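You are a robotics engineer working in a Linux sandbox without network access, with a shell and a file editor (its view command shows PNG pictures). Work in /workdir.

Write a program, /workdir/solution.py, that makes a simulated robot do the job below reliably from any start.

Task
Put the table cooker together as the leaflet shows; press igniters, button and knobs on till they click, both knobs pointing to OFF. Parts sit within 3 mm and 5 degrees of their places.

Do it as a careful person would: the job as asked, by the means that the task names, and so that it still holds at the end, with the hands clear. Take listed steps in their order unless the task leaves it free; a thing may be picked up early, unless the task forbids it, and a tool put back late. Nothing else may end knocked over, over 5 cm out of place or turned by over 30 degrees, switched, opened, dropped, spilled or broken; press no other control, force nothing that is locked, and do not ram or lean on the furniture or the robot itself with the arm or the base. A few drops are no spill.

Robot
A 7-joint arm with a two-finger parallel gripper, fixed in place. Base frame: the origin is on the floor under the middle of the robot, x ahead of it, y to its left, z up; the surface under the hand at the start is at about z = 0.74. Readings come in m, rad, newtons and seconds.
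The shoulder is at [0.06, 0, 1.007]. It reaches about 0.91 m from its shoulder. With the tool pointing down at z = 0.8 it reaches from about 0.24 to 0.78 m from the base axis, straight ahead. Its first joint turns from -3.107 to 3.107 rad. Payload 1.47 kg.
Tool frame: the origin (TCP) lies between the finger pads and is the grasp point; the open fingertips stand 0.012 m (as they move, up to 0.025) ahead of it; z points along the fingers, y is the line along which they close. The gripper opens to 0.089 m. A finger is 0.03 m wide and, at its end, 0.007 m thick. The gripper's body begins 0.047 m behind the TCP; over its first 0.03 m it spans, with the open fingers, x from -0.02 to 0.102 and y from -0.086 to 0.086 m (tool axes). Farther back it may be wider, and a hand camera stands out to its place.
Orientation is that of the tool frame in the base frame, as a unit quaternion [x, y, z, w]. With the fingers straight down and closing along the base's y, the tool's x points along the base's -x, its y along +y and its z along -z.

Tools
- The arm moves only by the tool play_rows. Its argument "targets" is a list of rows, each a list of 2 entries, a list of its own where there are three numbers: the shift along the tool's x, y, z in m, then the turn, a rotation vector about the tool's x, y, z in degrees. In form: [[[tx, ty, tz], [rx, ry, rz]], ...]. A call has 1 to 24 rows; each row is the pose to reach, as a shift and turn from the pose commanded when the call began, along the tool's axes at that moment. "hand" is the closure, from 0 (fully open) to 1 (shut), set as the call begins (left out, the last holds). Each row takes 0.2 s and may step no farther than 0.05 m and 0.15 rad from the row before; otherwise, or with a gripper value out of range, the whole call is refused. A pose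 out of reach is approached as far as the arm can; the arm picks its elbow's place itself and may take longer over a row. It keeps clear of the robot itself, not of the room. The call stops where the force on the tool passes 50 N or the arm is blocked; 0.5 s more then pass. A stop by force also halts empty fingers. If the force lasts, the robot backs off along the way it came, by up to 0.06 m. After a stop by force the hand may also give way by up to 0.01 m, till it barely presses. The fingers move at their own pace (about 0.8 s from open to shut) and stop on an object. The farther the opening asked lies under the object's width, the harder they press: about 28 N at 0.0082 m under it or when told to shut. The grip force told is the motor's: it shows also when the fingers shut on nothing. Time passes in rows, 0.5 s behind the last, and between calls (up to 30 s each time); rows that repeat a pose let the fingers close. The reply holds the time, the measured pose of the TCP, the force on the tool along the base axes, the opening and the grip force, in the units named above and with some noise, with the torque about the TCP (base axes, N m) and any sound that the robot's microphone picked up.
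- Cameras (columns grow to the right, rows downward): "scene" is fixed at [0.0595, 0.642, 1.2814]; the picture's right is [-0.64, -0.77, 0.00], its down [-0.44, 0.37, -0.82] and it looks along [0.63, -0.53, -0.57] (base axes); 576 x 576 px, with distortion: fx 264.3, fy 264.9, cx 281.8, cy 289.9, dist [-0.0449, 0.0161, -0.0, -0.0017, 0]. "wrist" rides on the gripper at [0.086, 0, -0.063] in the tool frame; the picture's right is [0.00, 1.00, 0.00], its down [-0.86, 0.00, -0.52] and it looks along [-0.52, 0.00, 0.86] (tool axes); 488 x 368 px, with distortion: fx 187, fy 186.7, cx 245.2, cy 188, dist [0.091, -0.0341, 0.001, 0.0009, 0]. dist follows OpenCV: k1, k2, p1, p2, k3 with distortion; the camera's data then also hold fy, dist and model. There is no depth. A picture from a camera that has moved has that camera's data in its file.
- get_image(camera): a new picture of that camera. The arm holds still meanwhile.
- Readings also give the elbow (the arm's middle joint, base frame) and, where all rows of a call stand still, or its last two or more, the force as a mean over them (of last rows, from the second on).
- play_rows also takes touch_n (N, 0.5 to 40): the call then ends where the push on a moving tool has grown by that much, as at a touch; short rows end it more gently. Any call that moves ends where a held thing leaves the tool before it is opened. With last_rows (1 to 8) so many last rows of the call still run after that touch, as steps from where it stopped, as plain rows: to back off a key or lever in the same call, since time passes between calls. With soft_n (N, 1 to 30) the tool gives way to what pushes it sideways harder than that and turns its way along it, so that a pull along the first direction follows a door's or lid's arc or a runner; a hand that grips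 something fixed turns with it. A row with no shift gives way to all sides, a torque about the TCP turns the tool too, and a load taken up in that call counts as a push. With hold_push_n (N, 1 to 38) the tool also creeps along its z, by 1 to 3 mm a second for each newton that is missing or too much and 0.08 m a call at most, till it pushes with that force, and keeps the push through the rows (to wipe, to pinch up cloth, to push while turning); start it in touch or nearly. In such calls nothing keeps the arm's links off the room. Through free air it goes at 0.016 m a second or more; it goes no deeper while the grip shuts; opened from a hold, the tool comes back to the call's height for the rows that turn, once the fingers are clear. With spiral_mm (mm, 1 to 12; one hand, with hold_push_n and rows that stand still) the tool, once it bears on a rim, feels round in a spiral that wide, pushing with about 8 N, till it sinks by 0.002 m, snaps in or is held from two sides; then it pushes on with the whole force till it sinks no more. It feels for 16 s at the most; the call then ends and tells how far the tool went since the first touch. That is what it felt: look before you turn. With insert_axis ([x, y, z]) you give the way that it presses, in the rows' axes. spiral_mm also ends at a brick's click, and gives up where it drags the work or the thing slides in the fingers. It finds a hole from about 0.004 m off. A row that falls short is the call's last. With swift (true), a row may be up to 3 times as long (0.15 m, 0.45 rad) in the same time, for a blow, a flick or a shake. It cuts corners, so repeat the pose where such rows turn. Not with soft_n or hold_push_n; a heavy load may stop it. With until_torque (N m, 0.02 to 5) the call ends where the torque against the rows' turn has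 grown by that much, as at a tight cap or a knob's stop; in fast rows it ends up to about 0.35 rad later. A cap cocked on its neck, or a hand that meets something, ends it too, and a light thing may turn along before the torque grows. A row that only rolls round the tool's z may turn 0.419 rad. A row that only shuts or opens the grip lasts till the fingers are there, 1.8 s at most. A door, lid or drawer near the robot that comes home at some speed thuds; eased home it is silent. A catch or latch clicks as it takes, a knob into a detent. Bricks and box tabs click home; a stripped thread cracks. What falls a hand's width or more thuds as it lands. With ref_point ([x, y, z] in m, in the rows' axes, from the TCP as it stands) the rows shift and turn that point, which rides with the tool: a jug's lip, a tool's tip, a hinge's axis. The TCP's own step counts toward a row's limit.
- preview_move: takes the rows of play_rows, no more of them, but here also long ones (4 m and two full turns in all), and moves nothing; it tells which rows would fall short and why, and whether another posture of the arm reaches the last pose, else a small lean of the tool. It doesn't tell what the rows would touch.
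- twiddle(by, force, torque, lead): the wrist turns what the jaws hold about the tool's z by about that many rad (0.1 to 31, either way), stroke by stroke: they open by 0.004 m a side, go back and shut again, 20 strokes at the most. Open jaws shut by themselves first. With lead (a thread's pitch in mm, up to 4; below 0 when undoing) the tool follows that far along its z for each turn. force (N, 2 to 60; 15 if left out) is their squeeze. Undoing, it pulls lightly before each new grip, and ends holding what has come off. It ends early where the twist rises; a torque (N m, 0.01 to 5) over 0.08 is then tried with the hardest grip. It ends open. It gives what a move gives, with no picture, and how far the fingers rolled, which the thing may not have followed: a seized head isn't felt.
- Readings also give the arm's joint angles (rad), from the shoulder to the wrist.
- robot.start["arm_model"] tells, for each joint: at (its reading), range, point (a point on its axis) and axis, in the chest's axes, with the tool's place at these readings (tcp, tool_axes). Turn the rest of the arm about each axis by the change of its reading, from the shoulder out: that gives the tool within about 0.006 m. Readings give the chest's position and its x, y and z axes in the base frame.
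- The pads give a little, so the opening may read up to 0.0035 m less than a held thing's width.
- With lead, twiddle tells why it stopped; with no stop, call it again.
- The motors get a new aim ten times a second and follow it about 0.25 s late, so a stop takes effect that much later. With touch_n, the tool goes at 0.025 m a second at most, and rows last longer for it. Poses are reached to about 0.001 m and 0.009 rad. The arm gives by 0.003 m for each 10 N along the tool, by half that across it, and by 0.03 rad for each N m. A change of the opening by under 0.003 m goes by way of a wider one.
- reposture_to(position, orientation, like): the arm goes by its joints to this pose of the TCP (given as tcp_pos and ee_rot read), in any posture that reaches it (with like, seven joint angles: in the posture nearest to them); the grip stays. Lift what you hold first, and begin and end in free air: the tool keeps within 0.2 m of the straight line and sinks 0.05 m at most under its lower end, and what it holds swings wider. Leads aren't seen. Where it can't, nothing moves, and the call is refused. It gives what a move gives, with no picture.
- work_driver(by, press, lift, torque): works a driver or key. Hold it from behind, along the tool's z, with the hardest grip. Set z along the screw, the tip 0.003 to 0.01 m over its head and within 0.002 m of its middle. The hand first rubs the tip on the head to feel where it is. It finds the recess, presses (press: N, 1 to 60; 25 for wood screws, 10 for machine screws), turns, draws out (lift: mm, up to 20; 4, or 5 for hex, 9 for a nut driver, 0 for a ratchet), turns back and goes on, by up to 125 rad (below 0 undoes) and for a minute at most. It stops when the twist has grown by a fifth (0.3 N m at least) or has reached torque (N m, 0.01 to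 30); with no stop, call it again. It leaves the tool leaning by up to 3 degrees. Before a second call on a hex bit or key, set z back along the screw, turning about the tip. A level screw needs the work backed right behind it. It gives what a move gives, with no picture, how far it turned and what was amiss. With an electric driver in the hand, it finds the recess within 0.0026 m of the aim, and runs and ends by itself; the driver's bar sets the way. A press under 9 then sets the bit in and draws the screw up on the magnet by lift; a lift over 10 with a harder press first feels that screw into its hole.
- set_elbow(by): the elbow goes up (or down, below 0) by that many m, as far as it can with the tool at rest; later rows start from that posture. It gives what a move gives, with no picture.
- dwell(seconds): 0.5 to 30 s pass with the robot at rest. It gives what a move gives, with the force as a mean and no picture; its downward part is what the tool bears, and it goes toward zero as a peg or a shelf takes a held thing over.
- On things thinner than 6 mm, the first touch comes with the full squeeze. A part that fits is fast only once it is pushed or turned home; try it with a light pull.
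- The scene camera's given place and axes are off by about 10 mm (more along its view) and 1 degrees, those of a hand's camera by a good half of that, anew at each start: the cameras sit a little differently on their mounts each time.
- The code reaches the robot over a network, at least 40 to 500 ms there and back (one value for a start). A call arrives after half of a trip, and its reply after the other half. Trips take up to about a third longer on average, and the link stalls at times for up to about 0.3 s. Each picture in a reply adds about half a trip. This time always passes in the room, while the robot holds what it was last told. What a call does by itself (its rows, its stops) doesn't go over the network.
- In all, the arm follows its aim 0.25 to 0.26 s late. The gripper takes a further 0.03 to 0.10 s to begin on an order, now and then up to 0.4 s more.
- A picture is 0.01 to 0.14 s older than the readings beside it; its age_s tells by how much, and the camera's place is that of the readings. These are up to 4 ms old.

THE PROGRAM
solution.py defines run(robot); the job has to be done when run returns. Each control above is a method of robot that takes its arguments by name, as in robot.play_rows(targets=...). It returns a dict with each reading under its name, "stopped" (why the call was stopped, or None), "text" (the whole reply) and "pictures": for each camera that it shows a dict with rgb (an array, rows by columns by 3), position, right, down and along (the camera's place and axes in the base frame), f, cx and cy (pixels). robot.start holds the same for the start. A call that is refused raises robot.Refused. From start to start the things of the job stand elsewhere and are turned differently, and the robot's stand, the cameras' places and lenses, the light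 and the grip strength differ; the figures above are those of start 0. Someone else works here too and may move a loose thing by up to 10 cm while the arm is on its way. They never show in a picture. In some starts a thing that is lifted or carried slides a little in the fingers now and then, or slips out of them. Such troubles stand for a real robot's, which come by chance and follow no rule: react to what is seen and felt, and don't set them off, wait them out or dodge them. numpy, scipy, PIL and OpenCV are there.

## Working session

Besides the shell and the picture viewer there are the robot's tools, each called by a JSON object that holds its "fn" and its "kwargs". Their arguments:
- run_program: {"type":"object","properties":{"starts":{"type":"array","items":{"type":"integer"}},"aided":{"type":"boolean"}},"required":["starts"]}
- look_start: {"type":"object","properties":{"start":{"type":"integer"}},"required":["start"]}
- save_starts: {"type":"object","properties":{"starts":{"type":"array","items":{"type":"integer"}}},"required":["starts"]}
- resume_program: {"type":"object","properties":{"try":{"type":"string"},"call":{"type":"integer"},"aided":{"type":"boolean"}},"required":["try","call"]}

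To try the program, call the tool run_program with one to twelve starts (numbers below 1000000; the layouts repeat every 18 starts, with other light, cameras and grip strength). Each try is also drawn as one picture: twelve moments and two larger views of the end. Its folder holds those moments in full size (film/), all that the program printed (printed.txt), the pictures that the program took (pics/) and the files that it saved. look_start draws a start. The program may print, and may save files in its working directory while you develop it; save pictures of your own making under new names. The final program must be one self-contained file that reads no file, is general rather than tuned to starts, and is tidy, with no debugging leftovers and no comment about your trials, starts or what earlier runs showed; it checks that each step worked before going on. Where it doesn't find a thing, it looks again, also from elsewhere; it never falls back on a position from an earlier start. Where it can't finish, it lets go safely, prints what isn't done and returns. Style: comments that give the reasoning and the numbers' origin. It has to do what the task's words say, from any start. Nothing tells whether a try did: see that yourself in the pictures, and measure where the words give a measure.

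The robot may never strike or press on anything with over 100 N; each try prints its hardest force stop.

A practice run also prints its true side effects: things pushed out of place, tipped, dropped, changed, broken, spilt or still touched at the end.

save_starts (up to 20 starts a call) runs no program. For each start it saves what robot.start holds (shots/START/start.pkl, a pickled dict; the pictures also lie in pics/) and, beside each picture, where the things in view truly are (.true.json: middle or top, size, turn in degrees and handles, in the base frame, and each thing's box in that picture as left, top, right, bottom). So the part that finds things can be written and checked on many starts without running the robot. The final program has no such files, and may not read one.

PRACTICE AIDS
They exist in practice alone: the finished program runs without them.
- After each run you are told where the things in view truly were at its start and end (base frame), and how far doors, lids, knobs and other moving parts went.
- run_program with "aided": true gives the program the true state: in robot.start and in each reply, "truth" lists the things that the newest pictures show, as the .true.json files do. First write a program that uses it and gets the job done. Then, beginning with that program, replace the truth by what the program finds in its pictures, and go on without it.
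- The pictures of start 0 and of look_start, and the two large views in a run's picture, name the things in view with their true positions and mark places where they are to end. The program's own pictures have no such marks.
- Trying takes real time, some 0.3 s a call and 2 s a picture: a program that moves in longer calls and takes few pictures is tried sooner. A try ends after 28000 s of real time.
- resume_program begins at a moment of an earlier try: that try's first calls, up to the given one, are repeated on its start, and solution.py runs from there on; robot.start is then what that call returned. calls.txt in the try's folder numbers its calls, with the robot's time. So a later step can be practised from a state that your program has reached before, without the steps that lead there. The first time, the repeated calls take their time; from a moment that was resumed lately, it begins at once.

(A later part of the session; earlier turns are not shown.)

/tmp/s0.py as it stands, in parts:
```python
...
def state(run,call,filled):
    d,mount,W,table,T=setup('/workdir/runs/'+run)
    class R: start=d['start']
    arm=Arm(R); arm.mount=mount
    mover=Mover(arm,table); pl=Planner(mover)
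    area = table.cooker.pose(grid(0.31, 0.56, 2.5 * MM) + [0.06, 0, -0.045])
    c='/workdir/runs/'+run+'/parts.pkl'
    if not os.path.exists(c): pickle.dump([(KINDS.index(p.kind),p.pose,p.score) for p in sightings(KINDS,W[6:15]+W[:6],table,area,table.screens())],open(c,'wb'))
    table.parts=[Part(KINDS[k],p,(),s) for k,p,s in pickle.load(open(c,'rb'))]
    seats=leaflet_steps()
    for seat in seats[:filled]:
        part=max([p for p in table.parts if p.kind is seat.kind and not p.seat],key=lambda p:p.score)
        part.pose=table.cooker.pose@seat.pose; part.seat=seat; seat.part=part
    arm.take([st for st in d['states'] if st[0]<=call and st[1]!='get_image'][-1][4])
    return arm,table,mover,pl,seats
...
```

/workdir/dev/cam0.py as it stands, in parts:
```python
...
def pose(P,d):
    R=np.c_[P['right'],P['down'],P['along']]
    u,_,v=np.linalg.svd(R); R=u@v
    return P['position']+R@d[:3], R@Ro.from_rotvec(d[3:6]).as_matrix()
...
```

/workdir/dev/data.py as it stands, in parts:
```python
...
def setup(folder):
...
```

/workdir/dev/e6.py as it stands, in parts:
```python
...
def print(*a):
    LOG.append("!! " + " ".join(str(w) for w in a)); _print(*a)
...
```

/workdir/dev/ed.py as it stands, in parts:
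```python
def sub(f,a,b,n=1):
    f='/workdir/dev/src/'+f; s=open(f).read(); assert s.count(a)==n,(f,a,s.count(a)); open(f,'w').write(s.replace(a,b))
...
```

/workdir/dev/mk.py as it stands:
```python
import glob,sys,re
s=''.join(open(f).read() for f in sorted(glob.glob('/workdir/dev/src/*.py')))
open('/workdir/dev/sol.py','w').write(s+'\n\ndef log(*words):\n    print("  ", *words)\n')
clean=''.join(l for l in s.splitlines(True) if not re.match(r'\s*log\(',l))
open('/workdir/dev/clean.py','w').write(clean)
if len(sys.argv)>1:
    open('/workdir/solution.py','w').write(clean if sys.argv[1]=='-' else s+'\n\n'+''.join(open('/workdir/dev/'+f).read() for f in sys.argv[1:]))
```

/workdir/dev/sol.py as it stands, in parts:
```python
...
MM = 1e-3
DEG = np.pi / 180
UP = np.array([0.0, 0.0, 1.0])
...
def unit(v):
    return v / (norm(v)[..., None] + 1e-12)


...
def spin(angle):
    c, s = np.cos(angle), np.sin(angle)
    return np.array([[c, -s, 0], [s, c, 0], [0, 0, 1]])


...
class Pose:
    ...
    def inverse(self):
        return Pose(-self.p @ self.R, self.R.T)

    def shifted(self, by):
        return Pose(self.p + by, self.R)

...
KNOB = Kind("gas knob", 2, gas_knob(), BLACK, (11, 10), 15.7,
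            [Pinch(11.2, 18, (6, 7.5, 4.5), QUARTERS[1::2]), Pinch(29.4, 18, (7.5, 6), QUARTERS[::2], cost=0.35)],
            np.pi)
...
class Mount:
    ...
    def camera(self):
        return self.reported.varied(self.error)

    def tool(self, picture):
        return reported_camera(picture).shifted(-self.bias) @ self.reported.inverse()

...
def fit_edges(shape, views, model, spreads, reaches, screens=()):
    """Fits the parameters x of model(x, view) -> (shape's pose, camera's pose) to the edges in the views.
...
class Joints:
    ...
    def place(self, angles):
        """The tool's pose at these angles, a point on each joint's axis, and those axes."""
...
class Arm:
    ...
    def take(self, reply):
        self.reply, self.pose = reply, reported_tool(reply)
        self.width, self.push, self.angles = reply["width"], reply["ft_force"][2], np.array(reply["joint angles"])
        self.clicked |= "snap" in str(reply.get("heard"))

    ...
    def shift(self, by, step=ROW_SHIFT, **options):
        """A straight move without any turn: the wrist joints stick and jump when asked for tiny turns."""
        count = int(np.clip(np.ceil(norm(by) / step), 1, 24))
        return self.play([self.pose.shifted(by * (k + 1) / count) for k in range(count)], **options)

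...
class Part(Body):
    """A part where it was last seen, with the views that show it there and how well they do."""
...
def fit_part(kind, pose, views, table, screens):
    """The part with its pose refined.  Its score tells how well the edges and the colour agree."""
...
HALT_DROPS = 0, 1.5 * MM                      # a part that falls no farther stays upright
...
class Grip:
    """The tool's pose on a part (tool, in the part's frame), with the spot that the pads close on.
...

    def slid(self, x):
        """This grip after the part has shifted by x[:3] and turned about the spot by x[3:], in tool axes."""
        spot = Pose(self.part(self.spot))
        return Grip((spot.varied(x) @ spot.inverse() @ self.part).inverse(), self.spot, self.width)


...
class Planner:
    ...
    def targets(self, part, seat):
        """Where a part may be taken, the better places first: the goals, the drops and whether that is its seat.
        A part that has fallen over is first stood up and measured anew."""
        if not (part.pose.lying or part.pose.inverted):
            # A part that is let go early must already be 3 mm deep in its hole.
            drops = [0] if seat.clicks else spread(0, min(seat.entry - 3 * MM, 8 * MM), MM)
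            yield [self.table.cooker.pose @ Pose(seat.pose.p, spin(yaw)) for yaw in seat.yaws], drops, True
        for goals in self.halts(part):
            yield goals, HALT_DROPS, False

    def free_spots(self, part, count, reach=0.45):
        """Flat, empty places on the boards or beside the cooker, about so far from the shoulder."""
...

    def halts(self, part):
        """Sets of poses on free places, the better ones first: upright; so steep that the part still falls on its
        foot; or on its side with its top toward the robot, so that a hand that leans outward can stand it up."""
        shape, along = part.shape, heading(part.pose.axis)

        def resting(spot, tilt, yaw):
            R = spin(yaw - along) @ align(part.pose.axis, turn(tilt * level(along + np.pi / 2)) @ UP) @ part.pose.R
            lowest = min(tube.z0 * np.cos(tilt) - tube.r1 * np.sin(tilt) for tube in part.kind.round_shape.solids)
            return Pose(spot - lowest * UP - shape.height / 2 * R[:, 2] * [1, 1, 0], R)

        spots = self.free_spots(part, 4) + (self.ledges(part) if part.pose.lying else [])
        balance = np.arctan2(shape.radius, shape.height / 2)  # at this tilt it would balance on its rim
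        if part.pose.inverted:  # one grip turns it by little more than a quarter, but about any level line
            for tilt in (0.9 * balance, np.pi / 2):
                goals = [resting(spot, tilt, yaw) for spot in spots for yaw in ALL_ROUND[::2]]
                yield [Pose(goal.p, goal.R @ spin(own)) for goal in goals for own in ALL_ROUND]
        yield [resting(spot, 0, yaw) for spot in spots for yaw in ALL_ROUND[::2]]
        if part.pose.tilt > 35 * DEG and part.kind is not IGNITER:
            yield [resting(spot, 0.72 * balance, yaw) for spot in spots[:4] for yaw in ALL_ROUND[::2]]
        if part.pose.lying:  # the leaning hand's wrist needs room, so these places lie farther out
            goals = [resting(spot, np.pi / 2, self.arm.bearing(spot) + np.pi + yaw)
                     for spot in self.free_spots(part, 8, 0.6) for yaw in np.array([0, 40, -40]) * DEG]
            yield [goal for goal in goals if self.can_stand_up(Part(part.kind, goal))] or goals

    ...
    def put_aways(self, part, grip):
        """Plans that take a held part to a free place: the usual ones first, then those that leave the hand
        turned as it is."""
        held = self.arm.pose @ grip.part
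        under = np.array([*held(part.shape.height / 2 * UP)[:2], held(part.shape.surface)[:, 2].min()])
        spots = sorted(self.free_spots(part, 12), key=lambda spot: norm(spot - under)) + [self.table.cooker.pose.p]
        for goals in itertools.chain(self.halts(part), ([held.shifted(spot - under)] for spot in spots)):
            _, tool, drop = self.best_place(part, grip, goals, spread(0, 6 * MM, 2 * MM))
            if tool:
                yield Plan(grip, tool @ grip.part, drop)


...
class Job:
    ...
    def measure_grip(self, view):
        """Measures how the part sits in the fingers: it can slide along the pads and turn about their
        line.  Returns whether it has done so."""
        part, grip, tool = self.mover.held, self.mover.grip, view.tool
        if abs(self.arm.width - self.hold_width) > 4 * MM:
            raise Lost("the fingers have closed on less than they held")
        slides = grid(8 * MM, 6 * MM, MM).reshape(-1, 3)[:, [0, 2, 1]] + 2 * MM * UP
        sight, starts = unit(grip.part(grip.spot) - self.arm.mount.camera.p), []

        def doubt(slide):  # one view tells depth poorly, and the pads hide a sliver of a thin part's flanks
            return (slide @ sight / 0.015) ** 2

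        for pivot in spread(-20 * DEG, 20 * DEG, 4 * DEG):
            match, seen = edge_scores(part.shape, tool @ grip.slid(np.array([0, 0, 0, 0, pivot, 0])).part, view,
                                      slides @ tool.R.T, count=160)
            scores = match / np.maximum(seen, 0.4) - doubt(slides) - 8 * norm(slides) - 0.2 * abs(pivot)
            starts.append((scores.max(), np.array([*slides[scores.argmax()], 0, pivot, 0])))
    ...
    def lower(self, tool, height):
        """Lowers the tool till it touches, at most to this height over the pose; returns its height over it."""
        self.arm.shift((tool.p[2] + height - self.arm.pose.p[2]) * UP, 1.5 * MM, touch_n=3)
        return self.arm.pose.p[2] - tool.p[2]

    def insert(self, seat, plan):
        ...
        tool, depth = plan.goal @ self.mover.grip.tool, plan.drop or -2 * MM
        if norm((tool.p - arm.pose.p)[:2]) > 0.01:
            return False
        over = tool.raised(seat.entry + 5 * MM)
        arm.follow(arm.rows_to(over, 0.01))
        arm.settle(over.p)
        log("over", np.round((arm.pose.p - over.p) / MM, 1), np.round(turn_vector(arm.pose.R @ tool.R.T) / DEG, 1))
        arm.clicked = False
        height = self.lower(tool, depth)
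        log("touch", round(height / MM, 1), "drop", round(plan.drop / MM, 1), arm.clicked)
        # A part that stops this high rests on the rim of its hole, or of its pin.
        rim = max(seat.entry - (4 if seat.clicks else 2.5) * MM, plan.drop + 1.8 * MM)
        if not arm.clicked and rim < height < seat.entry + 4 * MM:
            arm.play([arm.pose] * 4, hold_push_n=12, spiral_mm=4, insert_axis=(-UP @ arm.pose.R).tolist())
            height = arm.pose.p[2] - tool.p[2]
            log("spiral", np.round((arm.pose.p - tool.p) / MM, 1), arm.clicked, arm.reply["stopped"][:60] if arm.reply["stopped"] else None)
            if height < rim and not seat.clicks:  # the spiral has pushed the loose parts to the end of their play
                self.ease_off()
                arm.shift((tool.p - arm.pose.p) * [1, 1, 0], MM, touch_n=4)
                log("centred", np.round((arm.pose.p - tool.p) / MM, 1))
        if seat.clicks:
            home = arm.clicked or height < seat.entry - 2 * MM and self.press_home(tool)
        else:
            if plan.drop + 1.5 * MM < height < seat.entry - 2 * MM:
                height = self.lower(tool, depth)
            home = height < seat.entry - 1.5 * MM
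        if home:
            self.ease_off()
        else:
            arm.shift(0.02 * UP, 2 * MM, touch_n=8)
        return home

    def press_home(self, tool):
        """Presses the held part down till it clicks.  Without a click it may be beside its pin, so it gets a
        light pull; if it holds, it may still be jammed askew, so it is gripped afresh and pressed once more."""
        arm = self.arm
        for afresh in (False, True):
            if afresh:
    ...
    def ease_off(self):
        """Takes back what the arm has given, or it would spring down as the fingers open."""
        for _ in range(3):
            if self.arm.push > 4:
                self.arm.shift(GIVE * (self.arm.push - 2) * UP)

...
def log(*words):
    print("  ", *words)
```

View /workdir/view/a.png

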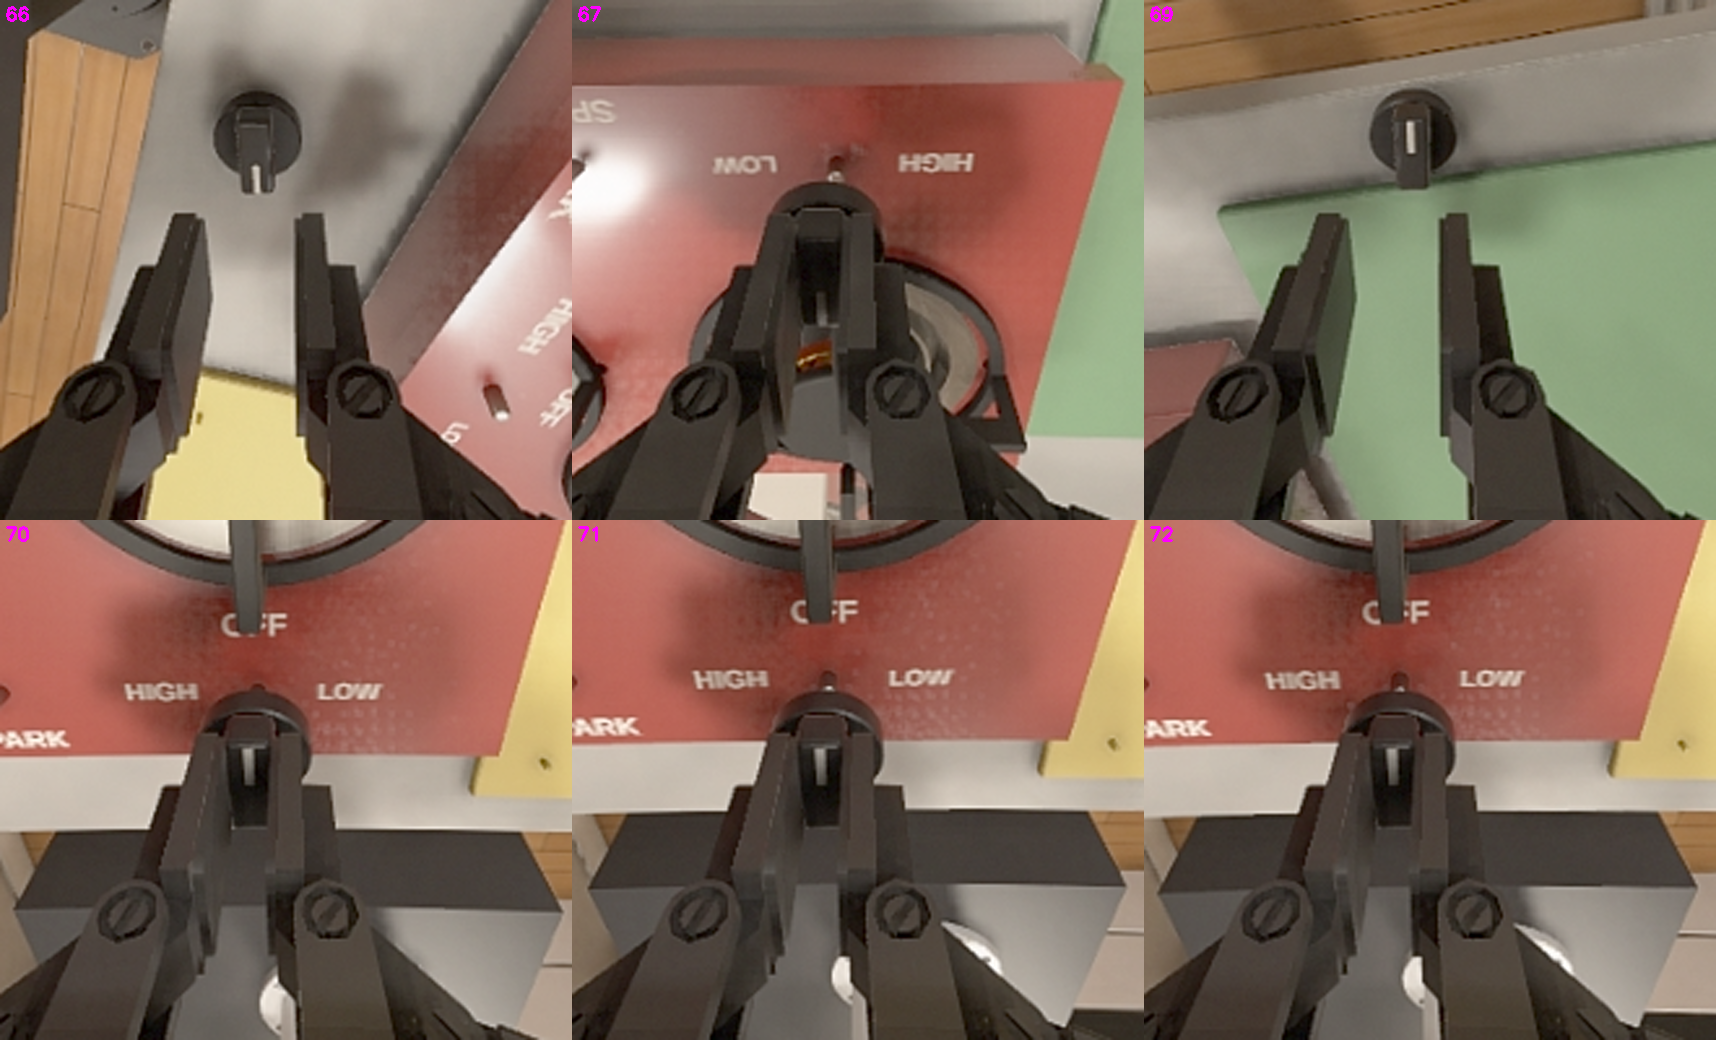

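```bash
cd /workdir/runs; cat > /tmp/d14.py <<'EOF'
import glob,re
n=0
for f in sorted(glob.glob('0[23]*/log.txt')):
    L=open(f).read().split('\n'); name=''
    for i,l in enumerate(L):
        m=re.search(r'\] (.*) (direct|halt) R.*lean (\d+)',l)
        if m: name=m.group(1)+' '+m.group(2)+' '+m.group(3)
        m=re.search(r'in hand \[\s*([-\d.]+)\s+([-\d.]+)\s*\]',l)
        if m:
            n+=1
            a,b=map(float,m.groups())
            if b+0.17>a+0.04 or float(l.split()[-1])>2.5:
                nxt=[x.split('] ',1)[1] for x in L[i+1:i+7] if 'touch' in x][:1]
                print(f[:12],name,'|',l[:85],nxt)
print(n)
EOF
python3 /tmp/d14.py | cut -c1-190
```

```text
020_start89/ left igniter direct 0 | [70 p28 t177] in hand [0.44 0.33] [-0.5  0.3 -0. ] [-0.2  0.8  0. ] 0.5 ['touch -0.0 drop 0.0 True']
026_start126 right pan support direct 5 | [293 p56 t531] in hand [0.55 0.58] [-0.   0.1 -0.1] [-0.   4.5  0.1] 4.6 ['touch 0.3 drop 0.0 False']
026_start126 spark button direct 0 | [354 p66 t624] in hand [0.61 0.6 ] [-0.3  0.2 -0. ] [-0.  -0.2 -0. ] 0.4 ['touch 0.3 drop 0.0 True']
026_start127 spark button direct 0 | [388 p72 t786] in hand [0.45 0.34] [-0.7  0.2 -0.5] [-0.1 -0.7 -0. ] 0.9 ['touch 9.0 drop 0.0 False']
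026_start128 right pan support direct 0 | [353 p71 t708] in hand [0.54 0.61] [-0.8 -0.  -0.3] [ 0.1  4.2 -0.3] 4.0 ['touch 1.8 drop 0.0 False']
026_start128 spark button direct 0 | [418 p81 t811] in hand [0.64 0.59] [-0.8 -0.2  0.1] [ 0.  -0.1  0. ] 0.8 ['touch 8.3 drop 0.0 False']
026_start130 left pan support direct 5 | [290 p56 t512] in hand [0.74 0.56] [-0.4  0.2  0.4] [ 0.2  3.3 -0. ] 3.7 ['touch 0.9 drop 0.0 False']
026_start130 spark button direct 0 | [380 p69 t635] in hand [0.61 0.49] [-0.2  0.3  0.2] [0.  0.2 0. ] 0.4 ['touch 0.5 drop 0.0 True']
026_start137 right igniter halt 48 | [78 p26 t186] in hand [0.23 0.14] [-0.5  0.2 -0.2] [ 0.1  0.2 -0.1] 0.6 []
027_start133 large flame cap direct 0 | [233 p47 t426] in hand [0.58 0.55] [ 0.3  0.1 -0.3] [ 0.2 -2.1  0. ] 0.6 ['touch 2.2 drop 2.0 False']
027_start134 large flame cap direct 0 | [256 p47 t517] in hand [0.63 0.6 ] [-0.3  0.1  0.3] [ 0.2 -2.4  0. ] 0.8 ['touch 1.7 drop 2.0 False']
027_start134 small flame cap direct 10 | [276 p50 t550] in hand [0.54 0.58] [-1.1  0.  -0.8] [-0.3  4.5  0.1] 1.5 ['touch 2.2 drop 2.0 False']
027_start135 right igniter direct 0 | [86 p26 t198] in hand [0.38 0.26] [-1.1  0.5 -0.3] [-0.4  0.8  0. ] 1.2 ['touch -0.3 drop 0.0 True']
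027_start135 small flame cap direct 0 | [287 p57 t523] in hand [0.63 0.57] [-0.4  0.1 -0.1] [ 0.4 -3.7  0. ] 1.0 ['touch 1.9 drop 2.0 False']
027_start135 spark button direct 0 | [524 p95 t906] in hand [0.55 0.46] [-0.7  0.1 -0.6] [ 0.1 -1.4  0. ] 1.0 ['touch 2.2 drop 0.0 False']
027_start136 left drip ring direct 1 | [98 p29 t228] in hand [0.47 0.73] [ 3.1  0.1 -0.1] [-0.9  0.2 -0.3] 3.5 ['touch 5.9 drop 6.0 False']
027_start138 small flame crown direct 3 | [238 p52 t553] in hand [0.6  0.48] [-0.7  0.1  0.3] [-0.  -1.3  0. ] 0.9 ['touch 0.2 drop 0.0 False']
027_start138 left pan support direct 0 | [306 p61 t672] in hand [0.56 0.57] [-0.3  0.2 -0.1] [ 0.1  4.  -0. ] 4.1 ['touch 0.3 drop 0.0 False']
027_start138 spark button direct 0 | [404 p74 t844] in hand [0.5  0.38] [-0.3  0.2  0.2] [-0.1  0.3  0. ] 0.4 ['touch 0.6 drop 0.0 True']
027_start139 left drip ring direct 48 | [103 p29 t220] in hand [0.72 0.71] [-1.1 -0.6 -0.9] [ 1.4 -1.2  0.2] 2.6 ['touch 8.2 drop 8.0 False']
027_start139 small burner body direct 0 | [210 p47 t421] in hand [0.64 0.59] [0.4 0.1 0.9] [-0.1  1.   0. ] 1.1 ['touch 1.9 drop 0.0 False']
027_start140 large flame cap direct 0 | [225 p47 t474] in hand [0.59 0.56] [-0.5  0.3  0.4] [-0.2 -2.3 -0. ] 1.0 ['touch 2.0 drop 2.0 False']
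027_start140 spark button direct 0 | [347 p65 t684] in hand [0.5  0.54] [0.5 0.3 0.3] [  0.  -10.8   0. ] 1.6 ['touch 0.3 drop 0.0 True']
027_start150 spark button direct 0 | [403 p75 t874] in hand [0.61 0.5 ] [-0.3  0.2 -0.3] [ 0.1 -0.6  0. ] 0.5 ['touch 7.2 drop 0.0 False']
028_start141 large flame cap direct 0 | [233 p47 t426] in hand [0.69 0.64] [ 0.2 -0.2 -0.2] [ 0.  -1.4  0. ] 0.5 ['touch 2.0 drop 2.0 False']
028_start142 left drip ring direct 30 | [109 p29 t251] in hand [0.49 0.62] [ 0.7  0.9 -1.5] [ 0.2  0.8 -0.1] 1.8 ['touch 7.4 drop 8.0 False']
028_start142 spark button direct 0 | [379 p65 t664] in hand [0.6  0.55] [-0.6  0.4  0.2] [-0.2 -0.  -0. ] 0.7 ['touch 9.0 drop 0.0 False']
028_start143 small flame cap direct 0 | [262 p50 t452] in hand [0.56 0.52] [ 0.4  0.  -0.4] [ 0.8  0.1 -0. ] 0.6 ['touch 2.2 drop 2.0 False']
028_start143 right pan support direct 0 | [306 p56 t513] in hand [0.49 0.55] [-0.4 -0.1  0.6] [-0.1  4.5  0.1] 5.0 ['touch 0.4 drop 0.0 False']
028_start144 left drip ring direct 40 | [114 p37 t257] in hand [0.56 0.64] [-0.3  0.  -2.3] [-0.5  1.2 -0. ] 2.7 ['touch 8.8 drop 8.0 False']
028_start144 small burner body direct 0 | [188 p47 t356] in hand [0.6  0.56] [1.  0.  0.7] [-0.   3.5  0. ] 1.6 ['touch 17.3 drop 0.0 False']
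028_start144 spark button direct 0 | [423 p79 t731] in hand [0.59 0.51] [-0.9  0.3  0.3] [-0.  0.  0.] 1.0 ['touch 6.8 drop 0.0 False']
028_start145 left pan support direct 3 | [281 p57 t507] in hand [0.3  0.55] [ 0.   0.3 -0.1] [-0.2  9.6 -0.1] 10.2 ['touch 1.3 drop 0.0 False']
028_start145 right pan support direct 4 | [302 p61 t537] in hand [0.57 0.61] [-0.9  0.3  0. ] [ 0.2  4.9 -0.2] 4.9 ['touch 0.2 drop 0.0 False']
028_start146 spark button direct 0 | [369 p65 t678] in hand [0.61 0.58] [-0.7  0.1  0.1] [ 0.  -1.1 -0. ] 0.8 ['touch 8.6 drop 0.0 False']
028_start147 large flame cap direct 0 | [250 p47 t463] in hand [0.65 0.55] [ 0.3 -0.  -0.4] [ 0.1 -2.   0. ] 0.7 ['touch 1.9 drop 2.0 False']
028_start148 spark button direct 0 | [360 p65 t576] in hand [0.48 0.44] [1.  0.1 0.7] [ 0.1  0.7 -0. ] 1.3 ['touch 3.2 drop 0.0 True']
028_start149 left igniter direct 0 | [54 p20 t167] in hand [0.68 0.57] [-0.1 -0.1  0.2] [-0.3 -0.2 -0. ] 0.2 ['touch -0.1 drop 0.0 True']
028_start149 left pan support direct 0 | [265 p53 t552] in hand [0.69 0.57] [-0.2  0.3 -0. ] [ 0.   0.1 -0.1] 0.4 ['touch 0.6 drop 0.0 False']
028_start149 right gas knob direct 0 | [327 p62 t661] in hand [0.64 0.56] [1.1 0.4 0.3] [0.4 1.3 0.1] 1.4 ['touch 9.4 drop 0.0 False']
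028_start149 spark button direct 0 | [349 p65 t702] in hand [0.53 0.44] [-0.9  0.2  0.3] [ 0.1 -0.2  0. ] 1.0 ['touch 0.6 drop 0.0 True']
029_start151 right igniter direct 9 | [73 p26 t183] in hand [0.49 0.48] [ 0.3  0.2 -0.1] [-0.3  0.6  0. ] 0.4 ['touch 7.8 drop 0.0 False']
029_start152 small flame cap direct 10 | [261 p50 t533] in hand [0.53 0.58] [-0.7 -0.1 -1.1] [-0.2  4.4  0. ] 1.4 ['touch 3.1 drop 2.0 False']
029_start152 spark button direct 0 | [377 p65 t730] in hand [0.53 0.43] [-0.9 -0.1  0.1] [-0.   0.2  0. ] 0.9 ['touch 8.2 drop 0.0 False']
029_start154 left drip ring direct 10 | [121 p33 t291] in hand [0.84 0.68] [ 0.5 -0.4 -1. ] [-0.3 -5.3 -0.2] 2.8 []
029_start154 large flame cap direct 0 | [267 p56 t557] in hand [0.68 0.61] [-0.3 -0.  -0.4] [ 0.  -2.5  0. ] 0.9 ['touch 1.7 drop 2.0 False']
029_start154 left pan support direct 1 | [309 p62 t622] in hand [0.52 0.52] [-0.6 -0.  -2.8] [-0.1  0.2  0.1] 2.7 ['touch 0.5 drop 0.0 False']
029_start156 large flame cap direct 0 | [243 p47 t540] in hand [0.69 0.59] [-0.1  0.2  1.1] [-0.2  0.   0. ] 1.1 ['touch 2.8 drop 2.0 False']
029_start156 spark button direct 0 | [390 p69 t820] in hand [0.64 0.54] [-0.3  0.1  0.1] [-0.1 -1.3 -0. ] 0.4 ['touch 5.7 drop 0.0 False']
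029_start157 left drip ring direct 48 | [99 p29 t216] in hand [0.66 0.7 ] [-1.4 -0.3 -3.3] [0.5 1.8 0.1] 3.9 ['touch 8.2 drop 8.0 False']
029_start158 small burner body direct 0 | [288 p83 t698] in hand [0.28 0.2 ] [ 0.2  0.2 -0. ] [-0.1 -1.2 -0. ] 0.3 ['touch 16.1 drop 0.0 False']
029_start158 small burner body direct 0 | [298 p84 t726] in hand [0.25 0.2 ] [0.8 0.2 0.2] [ 0.  -0.2  0. ] 0.8 ['touch 16.2 drop 0.0 False']
029_start158 small burner body direct 0 | [308 p85 t754] in hand [0.29 0.22] [0.5 0.1 0.4] [-0.1 -1.1 -0. ] 0.6 ['touch 15.9 drop 0.0 False']
029_start158 small burner body direct 0 | [616 p195 t1634] in hand [0.28 0.18] [0.1 0.2 0.3] [-0.1  0.1 -0. ] 0.4 ['touch 16.1 drop 0.0 False']
029_start158 small burner body direct 0 | [636 p197 t1690] in hand [0.27 0.19] [0.4 0.2 0.3] [ 0.1 -0.9  0. ] 0.6 ['touch 15.9 drop 0.0 False']
029_start158 small burner body direct 0 | [799 p257 t2119] in hand [0.28 0.2 ] [0.4 0.2 0.3] [-0.3 -0.6 -0. ] 0.6 ['touch 15.8 drop 0.0 False']
029_start158 small burner body direct 0 | [808 p258 t2146] in hand [0.29 0.24] [0.4 0.1 0.2] [-0.3 -0.4 -0. ] 0.5 ['touch 15.7 drop 0.0 False']
029_start158 small burner body direct 0 | [818 p259 t2174] in hand [0.3  0.22] [0.7 0.4 0.2] [-0.1 -0.5 -0. ] 0.8 ['touch 15.9 drop 0.0 False']
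029_start168 right igniter halt 56 | [115 p31 t306] in hand [0.42 0.36] [0.3 0.1 0.1] [-0.1  0.   0. ] 0.4 []
029_start168 right pan support direct 0 | [400 p74 t853] in hand [0.75 0.58] [-0.3 -0.   0.1] [0.1 2.8 0. ] 2.9 ['touch 0.4 drop 0.0 False']
029_start173 right igniter halt 48 | [80 p26 t212] in hand [0.67 0.55] [-0.4 -0.1  0. ] [ 0. -0. -0.] 0.4 []
030_start134 small flame cap halt 49 | [392 p85 t800] in hand [0.75 0.65] [-0.5 -0.  -0.1] [ 0.  -0.2  0. ] 0.5 []
030_start141 large flame crown direct 10 | [230 p52 t398] in hand [0.56 0.45] [ 0.5 -0.2  0.4] [0.  1.  0.1] 0.7 []
030_start141 large flame cap halt 31 | [346 p76 t599] in hand [0.65 0.62] [-1.1 -0.1  0.7] [ 0.9 -0.3 -0.5] 1.4 []
030_start158 small flame cap direct 2 | [348 p75 t657] in hand [0.28 0.35] [6.8 0.2 7.2] [  0.  -20.7   0. ] 10.2 ['touch 7.4 drop 2.0 False']
030_start158 small flame cap direct 2 | [350 p76 t659] in hand [0.27 0.18] [ 0.5  0.1 -0.1] [-0.  -0.6 -0. ] 0.5 ['touch 7.4 drop 2.0 False']
030_start158 small flame cap direct 10 | [389 p85 t726] in hand [0.62 0.62] [0.  0.1 0.1] [ 0.9 -1.6  0. ] 0.4 ['touch 11.2 drop 2.0 False']
030_start158 small flame cap direct 10 | [395 p86 t734] in hand [0.66 0.65] [-0.1  0.1  0.2] [ 0.9 -1.7  0. ] 0.5 ['touch 11.2 drop 2.0 False']
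030_start158 small flame cap direct 10 | [404 p87 t743] in hand [0.61 0.68] [-0.5  0.1 -0.6] [ 0.7  1.7 -0. ] 0.8 ['touch 11.7 drop 2.0 False']
032_start133 small flame crown direct 0 | [273 p60 t518] in hand [0.66 0.55] [-0.6  0.  -0.5] [-0.3 -2.1  0.2] 0.9 []
032_start140 large flame cap halt 40 | [250 p55 t526] in hand [0.44 0.32] [ 1.2 -0.   0.2] [ 0.3  2.2 -0.4] 1.3 []
032_start147 small flame crown direct 0 | [199 p37 t343] in hand [0.6  0.48] [-0.7  0.  -0.4] [ 0.2 -1.6 -0.2] 0.8 []
032_start147 small flame cap direct 1 | [378 p70 t687] in hand [0.58 0.55] [-0.2 -0.1 -0.4] [ 0.8 -2.4  0. ] 0.7 ['touch 1.8 drop 2.0 False']
032_start158 large flame cap direct 0 | [281 p65 t525] in hand [0.62 0.64] [-0.8  0.2 -0.1] [ 0.2 -0.5  0. ] 0.8 ['touch 2.5 drop 2.0 False']
032_start158 small flame cap halt 48 | [340 p76 t629] in hand [0.58 0.51] [0.1 0.  0. ] [-0.  0. -0.] 0.1 []
033_start160 left igniter direct 9 | [53 p20 t97] in hand [0.58 0.47] [-1.2  0.4  0.1] [ 0.1 -1.1  0. ] 1.3 ['touch 0.0 drop 0.0 True']
033_start160 right gas knob direct 0 | [344 p62 t459] in hand [0.74 0.68] [-0.3 -0.1  0.3] [ 0.2 -1.1  0. ] 0.6 ['touch 0.8 drop 0.0 True']
033_start161 small flame cap direct 0 | [272 p57 t368] in hand [0.53 0.58] [-0.7 -0.  -0.7] [ 1.6  3.3 -0.1] 1.2 ['touch 2.0 drop 2.0 False']
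033_start161 left gas knob direct 0 | [336 p66 t452] in hand [0.4  0.59] [-0.8  0.2  3. ] [-0.3  7.   0.1] 3.1 ['touch 10.1 drop 0.0 False']
033_start162 left drip ring direct 40 | [115 p33 t191] in hand [0.52 0.61] [ 0.8  0.4 -2.9] [-0.3  1.7 -0.3] 3.4 ['touch 9.8 drop 8.0 False']
033_start164 large flame cap direct 0 | [222 p47 t318] in hand [0.64 0.55] [-0.8  0.3  0.3] [-0.3 -2.9 -0. ] 1.3 ['touch 2.4 drop 2.0 False']
033_start174 spark button direct 0 | [382 p69 t502] in hand [0.54 0.42] [-1.  -0.1  0.2] [-0.   0.5  0. ] 1.0 ['touch 0.5 drop 0.0 True']
033_start186 right igniter halt 56 | [104 p31 t185] in hand [0.33 0.25] [0.9 0.2 0.3] [-0.1 -0.7  0.1] 0.9 []
033_start191 right igniter halt 56 | [99 p31 t188] in hand [0.34 0.37] [-0.3  0.2  1.2] [ 0.   5.1 -0. ] 1.4 []
033_start191 small flame cap direct 0 | [292 p64 t462] in hand [0.52 0.6 ] [-0.8  0.  -0.6] [-0.2 -0.2 -0. ] 1.0 ['touch 2.1 drop 2.0 False']
034_start170 left drip ring direct 0 | [110 p29 t184] in hand [0.46 0.62] [-0.6  0.   0.1] [-2.4 -0.1  0.1] 2.2 ['touch 6.8 drop 6.0 False']
034_start170 small flame cap direct 10 | [261 p50 t385] in hand [0.47 0.5 ] [-0.6  0.1 -1.1] [-0.1  4.4  0. ] 1.4 ['touch 1.5 drop 2.0 False']
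034_start170 spark button direct 0 | [371 p65 t541] in hand [0.58 0.51] [-0.4  0.1 -0. ] [-0.  -0.8 -0. ] 0.5 ['touch 2.2 drop 0.0 False']
034_start171 right gas knob direct 0 | [358 p65 t467] in hand [0.72 0.68] [ 0.   0.2 -0.5] [-0.1  1.2 -0.2] 0.6 ['touch 8.7 drop 0.0 False']
034_start171 spark button direct 0 | [379 p68 t497] in hand [0.63 0.55] [-0.6  0.3 -0.4] [-0.  -0.7 -0. ] 0.8 ['touch 0.3 drop 0.0 True']
034_start172 left drip ring direct 2 | [131 p30 t217] in hand [0.44 0.64] [-1.6 -0.4 -2.2] [-1.1 -3.9 -0.3] 3.9 ['touch 5.3 drop 6.0 False']
034_start172 large flame cap direct 0 | [288 p53 t410] in hand [0.66 0.59] [ 0.4  0.1 -0.4] [ 0.5 -2.3  0. ] 0.8 ['touch 6.0 drop 2.0 False']
034_start175 left drip ring direct 48 | [93 p29 t153] in hand [0.83 0.73] [-1.1 -0.3 -1.2] [ 1.3 -0.6 -0.2] 2.8 ['touch 8.5 drop 8.0 False']
034_start175 large flame cap direct 0 | [230 p48 t320] in hand [0.62 0.55] [ 0.   0.2 -0.2] [ 0.3 -2.6  0. ] 0.7 ['touch 1.8 drop 2.0 False']
034_start175 right pan support direct 0 | [293 p57 t398] in hand [0.74 0.63] [-0.4  0.2 -0.3] [ 0.2 -0.3 -0.1] 0.8 ['touch 0.4 drop 0.0 False']
034_start176 right igniter direct 10 | [76 p26 t140] in hand [0.54 0.42] [ 0.   0.2 -0.1] [-0.2  0.1 -0. ] 0.2 ['touch -0.2 drop 0.0 True']
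034_start176 small flame cap direct 0 | [248 p53 t379] in hand [0.56 0.56] [-0.1  0.2 -0.4] [-0.2 -3.3 -0. ] 0.8 ['touch 2.4 drop 2.0 False']
034_start179 left igniter direct 0 | [56 p20 t110] in hand [0.61 0.54] [-0.4 -0.2 -0.2] [-0.3 -0.3  0. ] 0.5 ['touch 8.7 drop 0.0 False']
034_start179 small flame cap direct 0 | [270 p50 t398] in hand [0.53 0.5 ] [ 0.9 -0.  -0. ] [ 0.9 -0.5  0. ] 1.0 ['touch 4.5 drop 2.0 False']
034_start181 left drip ring direct 0 | [103 p29 t204] in hand [0.46 0.36] [ 0.2 -0.  -0.6] [ 0.3 -2.4 -0. ] 1.3 ['touch 7.5 drop 6.0 False']
034_start181 large flame cap direct 0 | [234 p50 t429] in hand [0.71 0.61] [ 0.2 -0.2  0.1] [-0.1 -2.6 -0. ] 0.7 ['touch 1.8 drop 2.0 False']
034_start181 left gas knob direct 0 | [320 p62 t564] in hand [0.62 0.54] [0.2 0.1 0.3] [ 0.5  0.9 -0.5] 0.5 ['touch 10.7 drop 0.0 False']
034_start182 left gas knob direct 0 | [383 p68 t562] in hand [0.66 0.57] [-0.2 -0.  -0.1] [ 0.2  0.9 -0.1] 0.2 ['touch 7.1 drop 0.0 False']
034_start182 right gas knob direct 0 | [404 p71 t590] in hand [0.55 0.46] [1.6 0.  0.6] [0.3 2.2 0.1] 2.0 ['touch 12.9 drop 0.0 False']
034_start182 right gas knob direct 0 | [421 p73 t608] in hand [0.59 0.51] [0.  0.2 0.3] [0.1 1.4 0.2] 0.5 ['touch 12.8 drop 0.0 False']
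985
```

```bash
cd /workdir/runs; for s in 181 175 177; do echo == $s; grep -B5 -A7 '^!! [a-z]' 034_start$s/log.txt | cut -c1-200; done; echo; grep -n -A14 "small flame cap halt" 034_start182/log.txt | cut -c1-200; grep -h "untwist\|short\|heard" 034*/log.txt | cut -c1-200
```

```text
== 181
[326 p62 t572] touch 10.7 drop 0.0 False
[327 p62 t577] spiral [-1.1 -0.4  2.1] True stopped in row 4: it sank and bears again, or is held from t
[331 p63 t582] seated [-1.1  0.2  0. ] [-0.   0.   2.6] [0.74 0.76 0.74] 1.33
[337 p66 t594] fallen [([0.264, 0.218, 0.755], 28, -154, np.float64(0.64))]
[337 p66 t594] right gas knob direct R 0.35 tilt 28 lean 40 20 roll 2.0 -0.2 [ 0.366 -0.051  0.799]
!! right gas knob: there is no clear way for the arm
[337 p66 t594] right gas knob direct R 0.35 tilt 28 lean 12 20 roll 0.1 -1.7 [ 0.366 -0.051  0.799]
[339 p67 t600] hover [-0.   0.1 -0. ] 29 0.64 0.63 3
[346 p67 t610] grip 30.0 29.4 [-0.6 -0.3  0.5] [0.5, 0.0, -0.1]
[350 p68 t616] in hand [0.69 0.52] [-1.1 -0.2 -0.8] [ 0.3 -1.4 -0.1] 1.5
[350 p68 t616] cooker [-0.4 -1.5  0. ] 0.64
[355 p68 t623] over [-0.8 -0.3  0.1] [-0.1 -0.2  0.4]
[356 p68 t624] touch 8.8 drop 0.0 False
== 175
[184 p42 t264] cooker [-0.2 -0.2  0. ] 0.91
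[189 p42 t268] over [ 0.  -0.3 -0.3] [ 0.  -0.5  0.1]
[190 p42 t270] touch 0.0 drop 0.0 False
[194 p43 t274] seated [-0.2  0.2  0. ] [-0.  0. -0.] [0.57 0.57 0.57] 
[194 p43 t274] small flame crown direct R 0.76 tilt 0 lean 0 0 roll -0.6 0.1 [0.52  0.149 0.807]
!! small flame crown: there is no clear way for the arm
[194 p43 t274] small flame crown direct R 0.76 tilt 0 lean 0 0 roll 0.7 0.1 [0.52  0.149 0.807]
[196 p44 t280] hover [-0.2 -0.3 -0. ] 0 0.72 0.75 2
[202 p44 t288] grip 43.7 44.0 [-0.4  0.5 -0.2] [-0.5, 0.7, -0.2]
[206 p45 t293] in hand [0.64 0.44] [-1.7  0.2 -0.1] [ 0.1 -0.8  0. ] 1.8
[206 p45 t293] cooker [ 0.1 -0.3  0. ] 0.92
[211 p45 t297] over [ 0.3 -0.4 -0.1] [-0.1 -0.5  0.2]
[212 p45 t300] touch 0.1 drop 0.0 False
== 177
[203 p41 t376] touch 0.4 drop 0.0 False
[207 p42 t380] seated [ 0.9 -0.9  0. ] [ 0.  0. -0.] [0.61 0.61 0.62] 
[207 p42 t380] small flame crown direct R 0.77 tilt 0 lean 10 10 roll 1.9 -0.1 [ 0.47  -0.051  0.807]
[210 p43 t390] hover [ 0.3  0.1 -0. ] 0 0.63 0.65 2
[215 p43 t399] grip 0.1 44.0 [-0.1  0.2  0.2] [-0.1, 0.2, 0.1]
!! small flame crown: the fingers closed to 0 mm instead of 44 mm
[225 p46 t421] small flame crown direct R 0.72 tilt 0 lean 0 0 roll -0.4 -0.1 [ 0.47  -0.051  0.807]
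[228 p47 t432] hover [-0.3  0.2  0. ] 0 0.67 0.67 3
[233 p47 t442] grip 43.2 44.0 [-0.8 -0.9  0.2] [0.4, 0.4, -0.2]
[237 p48 t448] in hand [0.55 0.31] [-0.9  0.1 -0.4] [-0.1 -0.2 -0. ] 1.0
[237 p48 t448] cooker [-0.1 -0.1  0. ] 0.86
[242 p48 t455] over [-0.2 -0.9 -0.2] [0. 0. 0.]
[243 p48 t458] touch -0.0 drop 0.0 False

83:[270 p52 t383] small flame cap halt R 0.29 tilt 0 lean 40 40 roll -1.5 -0.1 [0.359 0.394 0.748]
84-[272 p53 t389] hover [ 0.3 -0.1  0. ] 0 0.84 0.89 3
85-[282 p53 t400] grip 45.6 45.6 [-0.5  0.  -0.3] [0.5, -0.4, -0.6]
86-[286 p53 t408] untwist [-0.7 -0.8  0.8  2.4  0.5  1.4 -0.5]
87-[287 p53 t410] untwisted [ 0.3 -0.5  0.   2.4  0.   1.2 -0. ]
88-[290 p54 t417] in hand [0.94 0.77] [0.4 0.  0. ] [0.  0.3 0. ] 0.4
89-[292 p54 t423] set down 0.1 0
90-[296 p54 t430] untwist [ 1.1 -0.6 -0.6  2.4 -0.4  1.3  0.3]
91-[297 p54 t431] untwisted [ 0.3 -0.5  0.   2.4  0.   1.2 -0. ]
92-[303 p57 t441] fallen [([0.36, 0.394, 0.753], 0, 53, np.float64(0.79))]
93-[303 p57 t441] small flame cap direct R 0.53 tilt 0 lean 0 0 roll -0.1 0.1 [0.47  0.049 0.814]
94-[305 p58 t446] hover [-0.   0.1  0.1] 0 0.79 0.79 3
95-[309 p58 t451] grip 45.8 45.6 [-0.4 -0.3 -0.2] [0.5, 0.3, 0.3]
96-[313 p59 t457] in hand [0.75 0.58] [-0.3 -0.  -0. ] [ 0.2 -0.7  0. ] 0.4
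97-[313 p59 t457] cooker [0.4 0.2 0. ] 0.93
[3 p1 t7] untwist [ 0.9 -0.6 -0.5  2.4 -0.3  1.3  0.3]
[4 p1 t9] untwisted [ 0.3 -0.5  0.   2.4  0.   1.2 -0. ]
[195 p45 t310] untwist [-2.1  0.6  2.5  2.4 -0.3  1.3  0.3]
[196 p45 t315] untwisted [ 0.3 -0.5  0.   2.4  0.   1.2  0. ]
[33 p14 t62] untwist [-2.2 -0.9  0.8  2.4  0.6  1.5 -0.6]
[34 p14 t64] untwisted [-1.  -0.5  0.   2.4  0.   1.2  0. ]
[286 p53 t408] untwist [-0.7 -0.8  0.8  2.4  0.5  1.4 -0.5]
[287 p53 t410] untwisted [ 0.3 -0.5  0.   2.4  0.   1.2 -0. ]
[296 p54 t430] untwist [ 1.1 -0.6 -0.6  2.4 -0.4  1.3  0.3]
[297 p54 t431] untwisted [ 0.3 -0.5  0.   2.4  0.   1.2 -0. ]
[428 p73 t619] heard thud
[429 p73 t620] heard thud
```

```bash
cd /workdir/dev; export OMP_NUM_THREADS=1 OPENBLAS_NUM_THREADS=1; cat > /tmp/p1.py <<'EOF'
from ed import *
sub('i_job.py','''        sight, starts = unit(grip.part(grip.spot) - self.arm.mount.camera.p), []
''','''        sight, starts = grip.seen_along(self.arm.mount), []
''')
sub('h_grips.py','''    def slid(self, x):
        """This grip''','''    def seen_along(self, mount):
        """The hand camera's line of sight to the spot, in tool axes."""
        return unit(self.part(self.spot) - mount.camera.p)

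    def slid(self, x):
        """This grip''')
sub('i_job.py','''        height = self.lower(tool, depth)
        log("touch",''','''        height = first_touch = self.lower(tool, depth)
        log("touch",''')
sub('i_job.py','''        if home:
            self.ease_off()
        else:
            arm.shift(0.02 * UP, 2 * MM, touch_n=8)
        return home
''','''        if home:
            self.ease_off()
            return True
        arm.shift(0.02 * UP, 2 * MM, touch_n=8)
        if first_touch > seat.entry + 2 * MM:
            # It hangs lower than it looks, so it has slid along the line of sight, where the camera can't tell.
            sight = self.mover.grip.seen_along(arm.mount)
            slide = sight * (first_touch - seat.entry) / max(-tool.R[2] @ sight, 0.7)
            self.mover.grip = self.mover.grip.slid(np.array([*slide, 0, 0, 0]))
        return False
''')
sub('h_grips.py','''        for goals in self.halts(part):
            yield goals, HALT_DROPS, False''','''        for goals in self.halts(part, self.free_spots(part, 4)):
            yield goals, HALT_DROPS, False''')
sub('h_grips.py','''    def halts(self, part):''','''    def halts(self, part, spots):''')
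sub('h_grips.py','''        spots = self.free_spots(part, 4) + (self.ledges''','''        spots = spots + (self.ledges''')
sub('h_grips.py','''        """Plans that take a held part to a free place: the usual ones first, then those that leave the hand
        turned as it is."""''','''        """Plans that take a held part to a free place.  It may be about to slip out, so the near places come
        first; the last plans leave the hand turned as it is."""''')
sub('h_grips.py','''        for goals in itertools.chain(self.halts(part), ([held.shifted(spot - under)] for spot in spots)):
''','''        for goals in itertools.chain(self.halts(part, spots[:2]), self.halts(part, self.free_spots(part, 4)),
                                     ([held.shifted(spot - under)] for spot in spots)):
''')
EOF
PYTHONPATH=.:$PYTHONPATH python3 /tmp/p1.py; python3 mk.py; awk 'length>120' clean.py
cat > /tmp/d15.py <<'EOF'
exec(open('/tmp/s0.py').read())
import sol
sol.log=lambda *a: print(*a)
run='034_start182'
arm,table,mover,pl,seats=state(run,399,13)
d,mount,W,table2,T=setup('/workdir/runs/'+run); arm.mount=mount
knobs=[p for p in table.parts if p.kind is KNOB]; print([(p.pose.p,p.seat) for p in knobs])
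part=Part(KNOB,Pose([0.248,0.405,table.z],spin((81+90)*DEG)))
part=fit_part(KNOB,part.pose,[W[69]],table,[]); print(part.pose.p,part.score)
g=Grip(part.pose.inverse()@arm.pose,np.array([0,0,0.018]),0.0112); print(g.part.p)
job=Job.__new__(Job); job.arm,job.table,job.mover,job.planner=arm,table,mover,pl; job.hold_width=0.012
mover.held,mover.grip=part,g
job.measure_grip(W[70]); print(mover.grip.part.p/MM)
s=mover.grip.seen_along(mount); print(s)
mover.grip=mover.grip.slid(np.array([*(s*4.9*MM/s[2]),0,0,0])); print(mover.grip.part.p/MM)
job.measure_grip(W[71]); print(mover.grip.part.p/MM)
job.measure_grip(W[72]); print(mover.grip.part.p/MM)
for x in (-3,-2,-1,0,1):
  for z in (3,4,5,6,7):
    st=np.array([x*MM,0,z*MM,0,0,0]); v=W[71]
    xx,sh=fit_edges(part.shape,[v],lambda x,view:(v.tool@g.slid(st+x).part,view.camera),[0.002,0.0005,0.001,0.02,0.05,0.02],(3,2,1.5,1))
    print(x,z,g.slid(st+xx).part.p/MM,round(xx[4]/DEG,1),sh[0,0].round(2))
arm.take([st for st in d['states'] if st[0]==427][0][4])
for p,_ in zip(pl.put_aways(part,mover.grip),range(4)): print(p.goal.p,p.drop)
EOF
PYTHONPATH=.:$PYTHONPATH timeout 500 python3 /tmp/d15.py
```

```text
[(array([0.367, 0.219, 0.8  ]), <sol.Seat object at 0x7f7bb3a67850>), (array([0.248, 0.405, 0.74 ]), None)]
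[0.248 0.405 0.74 ] 0.5718169132790587
[-0.    -0.001  0.038]
in hand [0.62 0.56] [1.8 0.5 0.4] [-0.3  2.   0.2] 2.2
[ 2.107 -0.275 37.912]
[-0.695 -0.086  0.714]
[-2.667 -0.866 42.812]
in hand [0.66 0.4 ] [1.6 0.6 0.1] [-0.7  1.  -0.1] 1.9
[-0.764 -0.066 42.935]
in hand [0.7 0.5] [ 0.   0.1 -0.2] [-0.4  1.  -0.1] 0.4
[-0.764 -0.066 42.935]
-3 3 [-4.583 -0.767 40.419] -0.2 0.42
-3 4 [-2.059 -0.203 41.952] -0.1 0.54
-3 5 [-0.744 -0.046 42.773] 1.8 0.66
-3 6 [-2.002 -0.089 43.721] 1.3 0.62
-3 7 [-2.784 -0.244 44.496] 0.9 0.53
-2 3 [ 0.489  0.006 41.166] 2.0 0.7
-2 4 [-0.036 -0.014 42.006] 1.8 0.68
-2 5 [-0.636 -0.024 42.671] 1.6 0.66
-2 6 [-1.328 -0.146 43.376] 1.5 0.65
-2 7 [-2.479 -0.209 44.285] 1.0 0.54
-1 3 [ 0.597  0.014 41.076] 1.8 0.7
-1 4 [ 0.03  -0.022 41.912] 1.3 0.69
-1 5 [-0.523 -0.036 42.554] 1.1 0.69
-1 6 [-1.094 -0.101 43.216] 1.1 0.66
-1 7 [-1.541 -0.127 44.138] 0.6 0.68
0 3 [ 0.647  0.021 40.972] 1.4 0.72
0 4 [ 0.064 -0.01  41.831] 0.9 0.69
0 5 [-0.435 -0.019 42.452] -0.0 0.7
0 6 [-0.956 -0.036 43.146] -0.1 0.72
0 7 [-1.578 -0.213 44.101] -0.7 0.67
1 3 [ 0.621  0.009 40.912] 0.5 0.74
1 4 [ 0.182 -0.026 41.712] 0.3 0.71
1 5 [-0.408  0.    42.385] -0.2 0.73
1 6 [-0.888 -0.034 43.036] -0.3 0.74
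1 7 [-1.468 -0.175 43.945] -0.7 0.66
[ 0.337 -0.206  0.748] 0.0
[ 0.377 -0.266  0.748] 0.0
[ 0.457 -0.186  0.748] 0.0
[ 0.337 -0.206  0.748] 0.0
```

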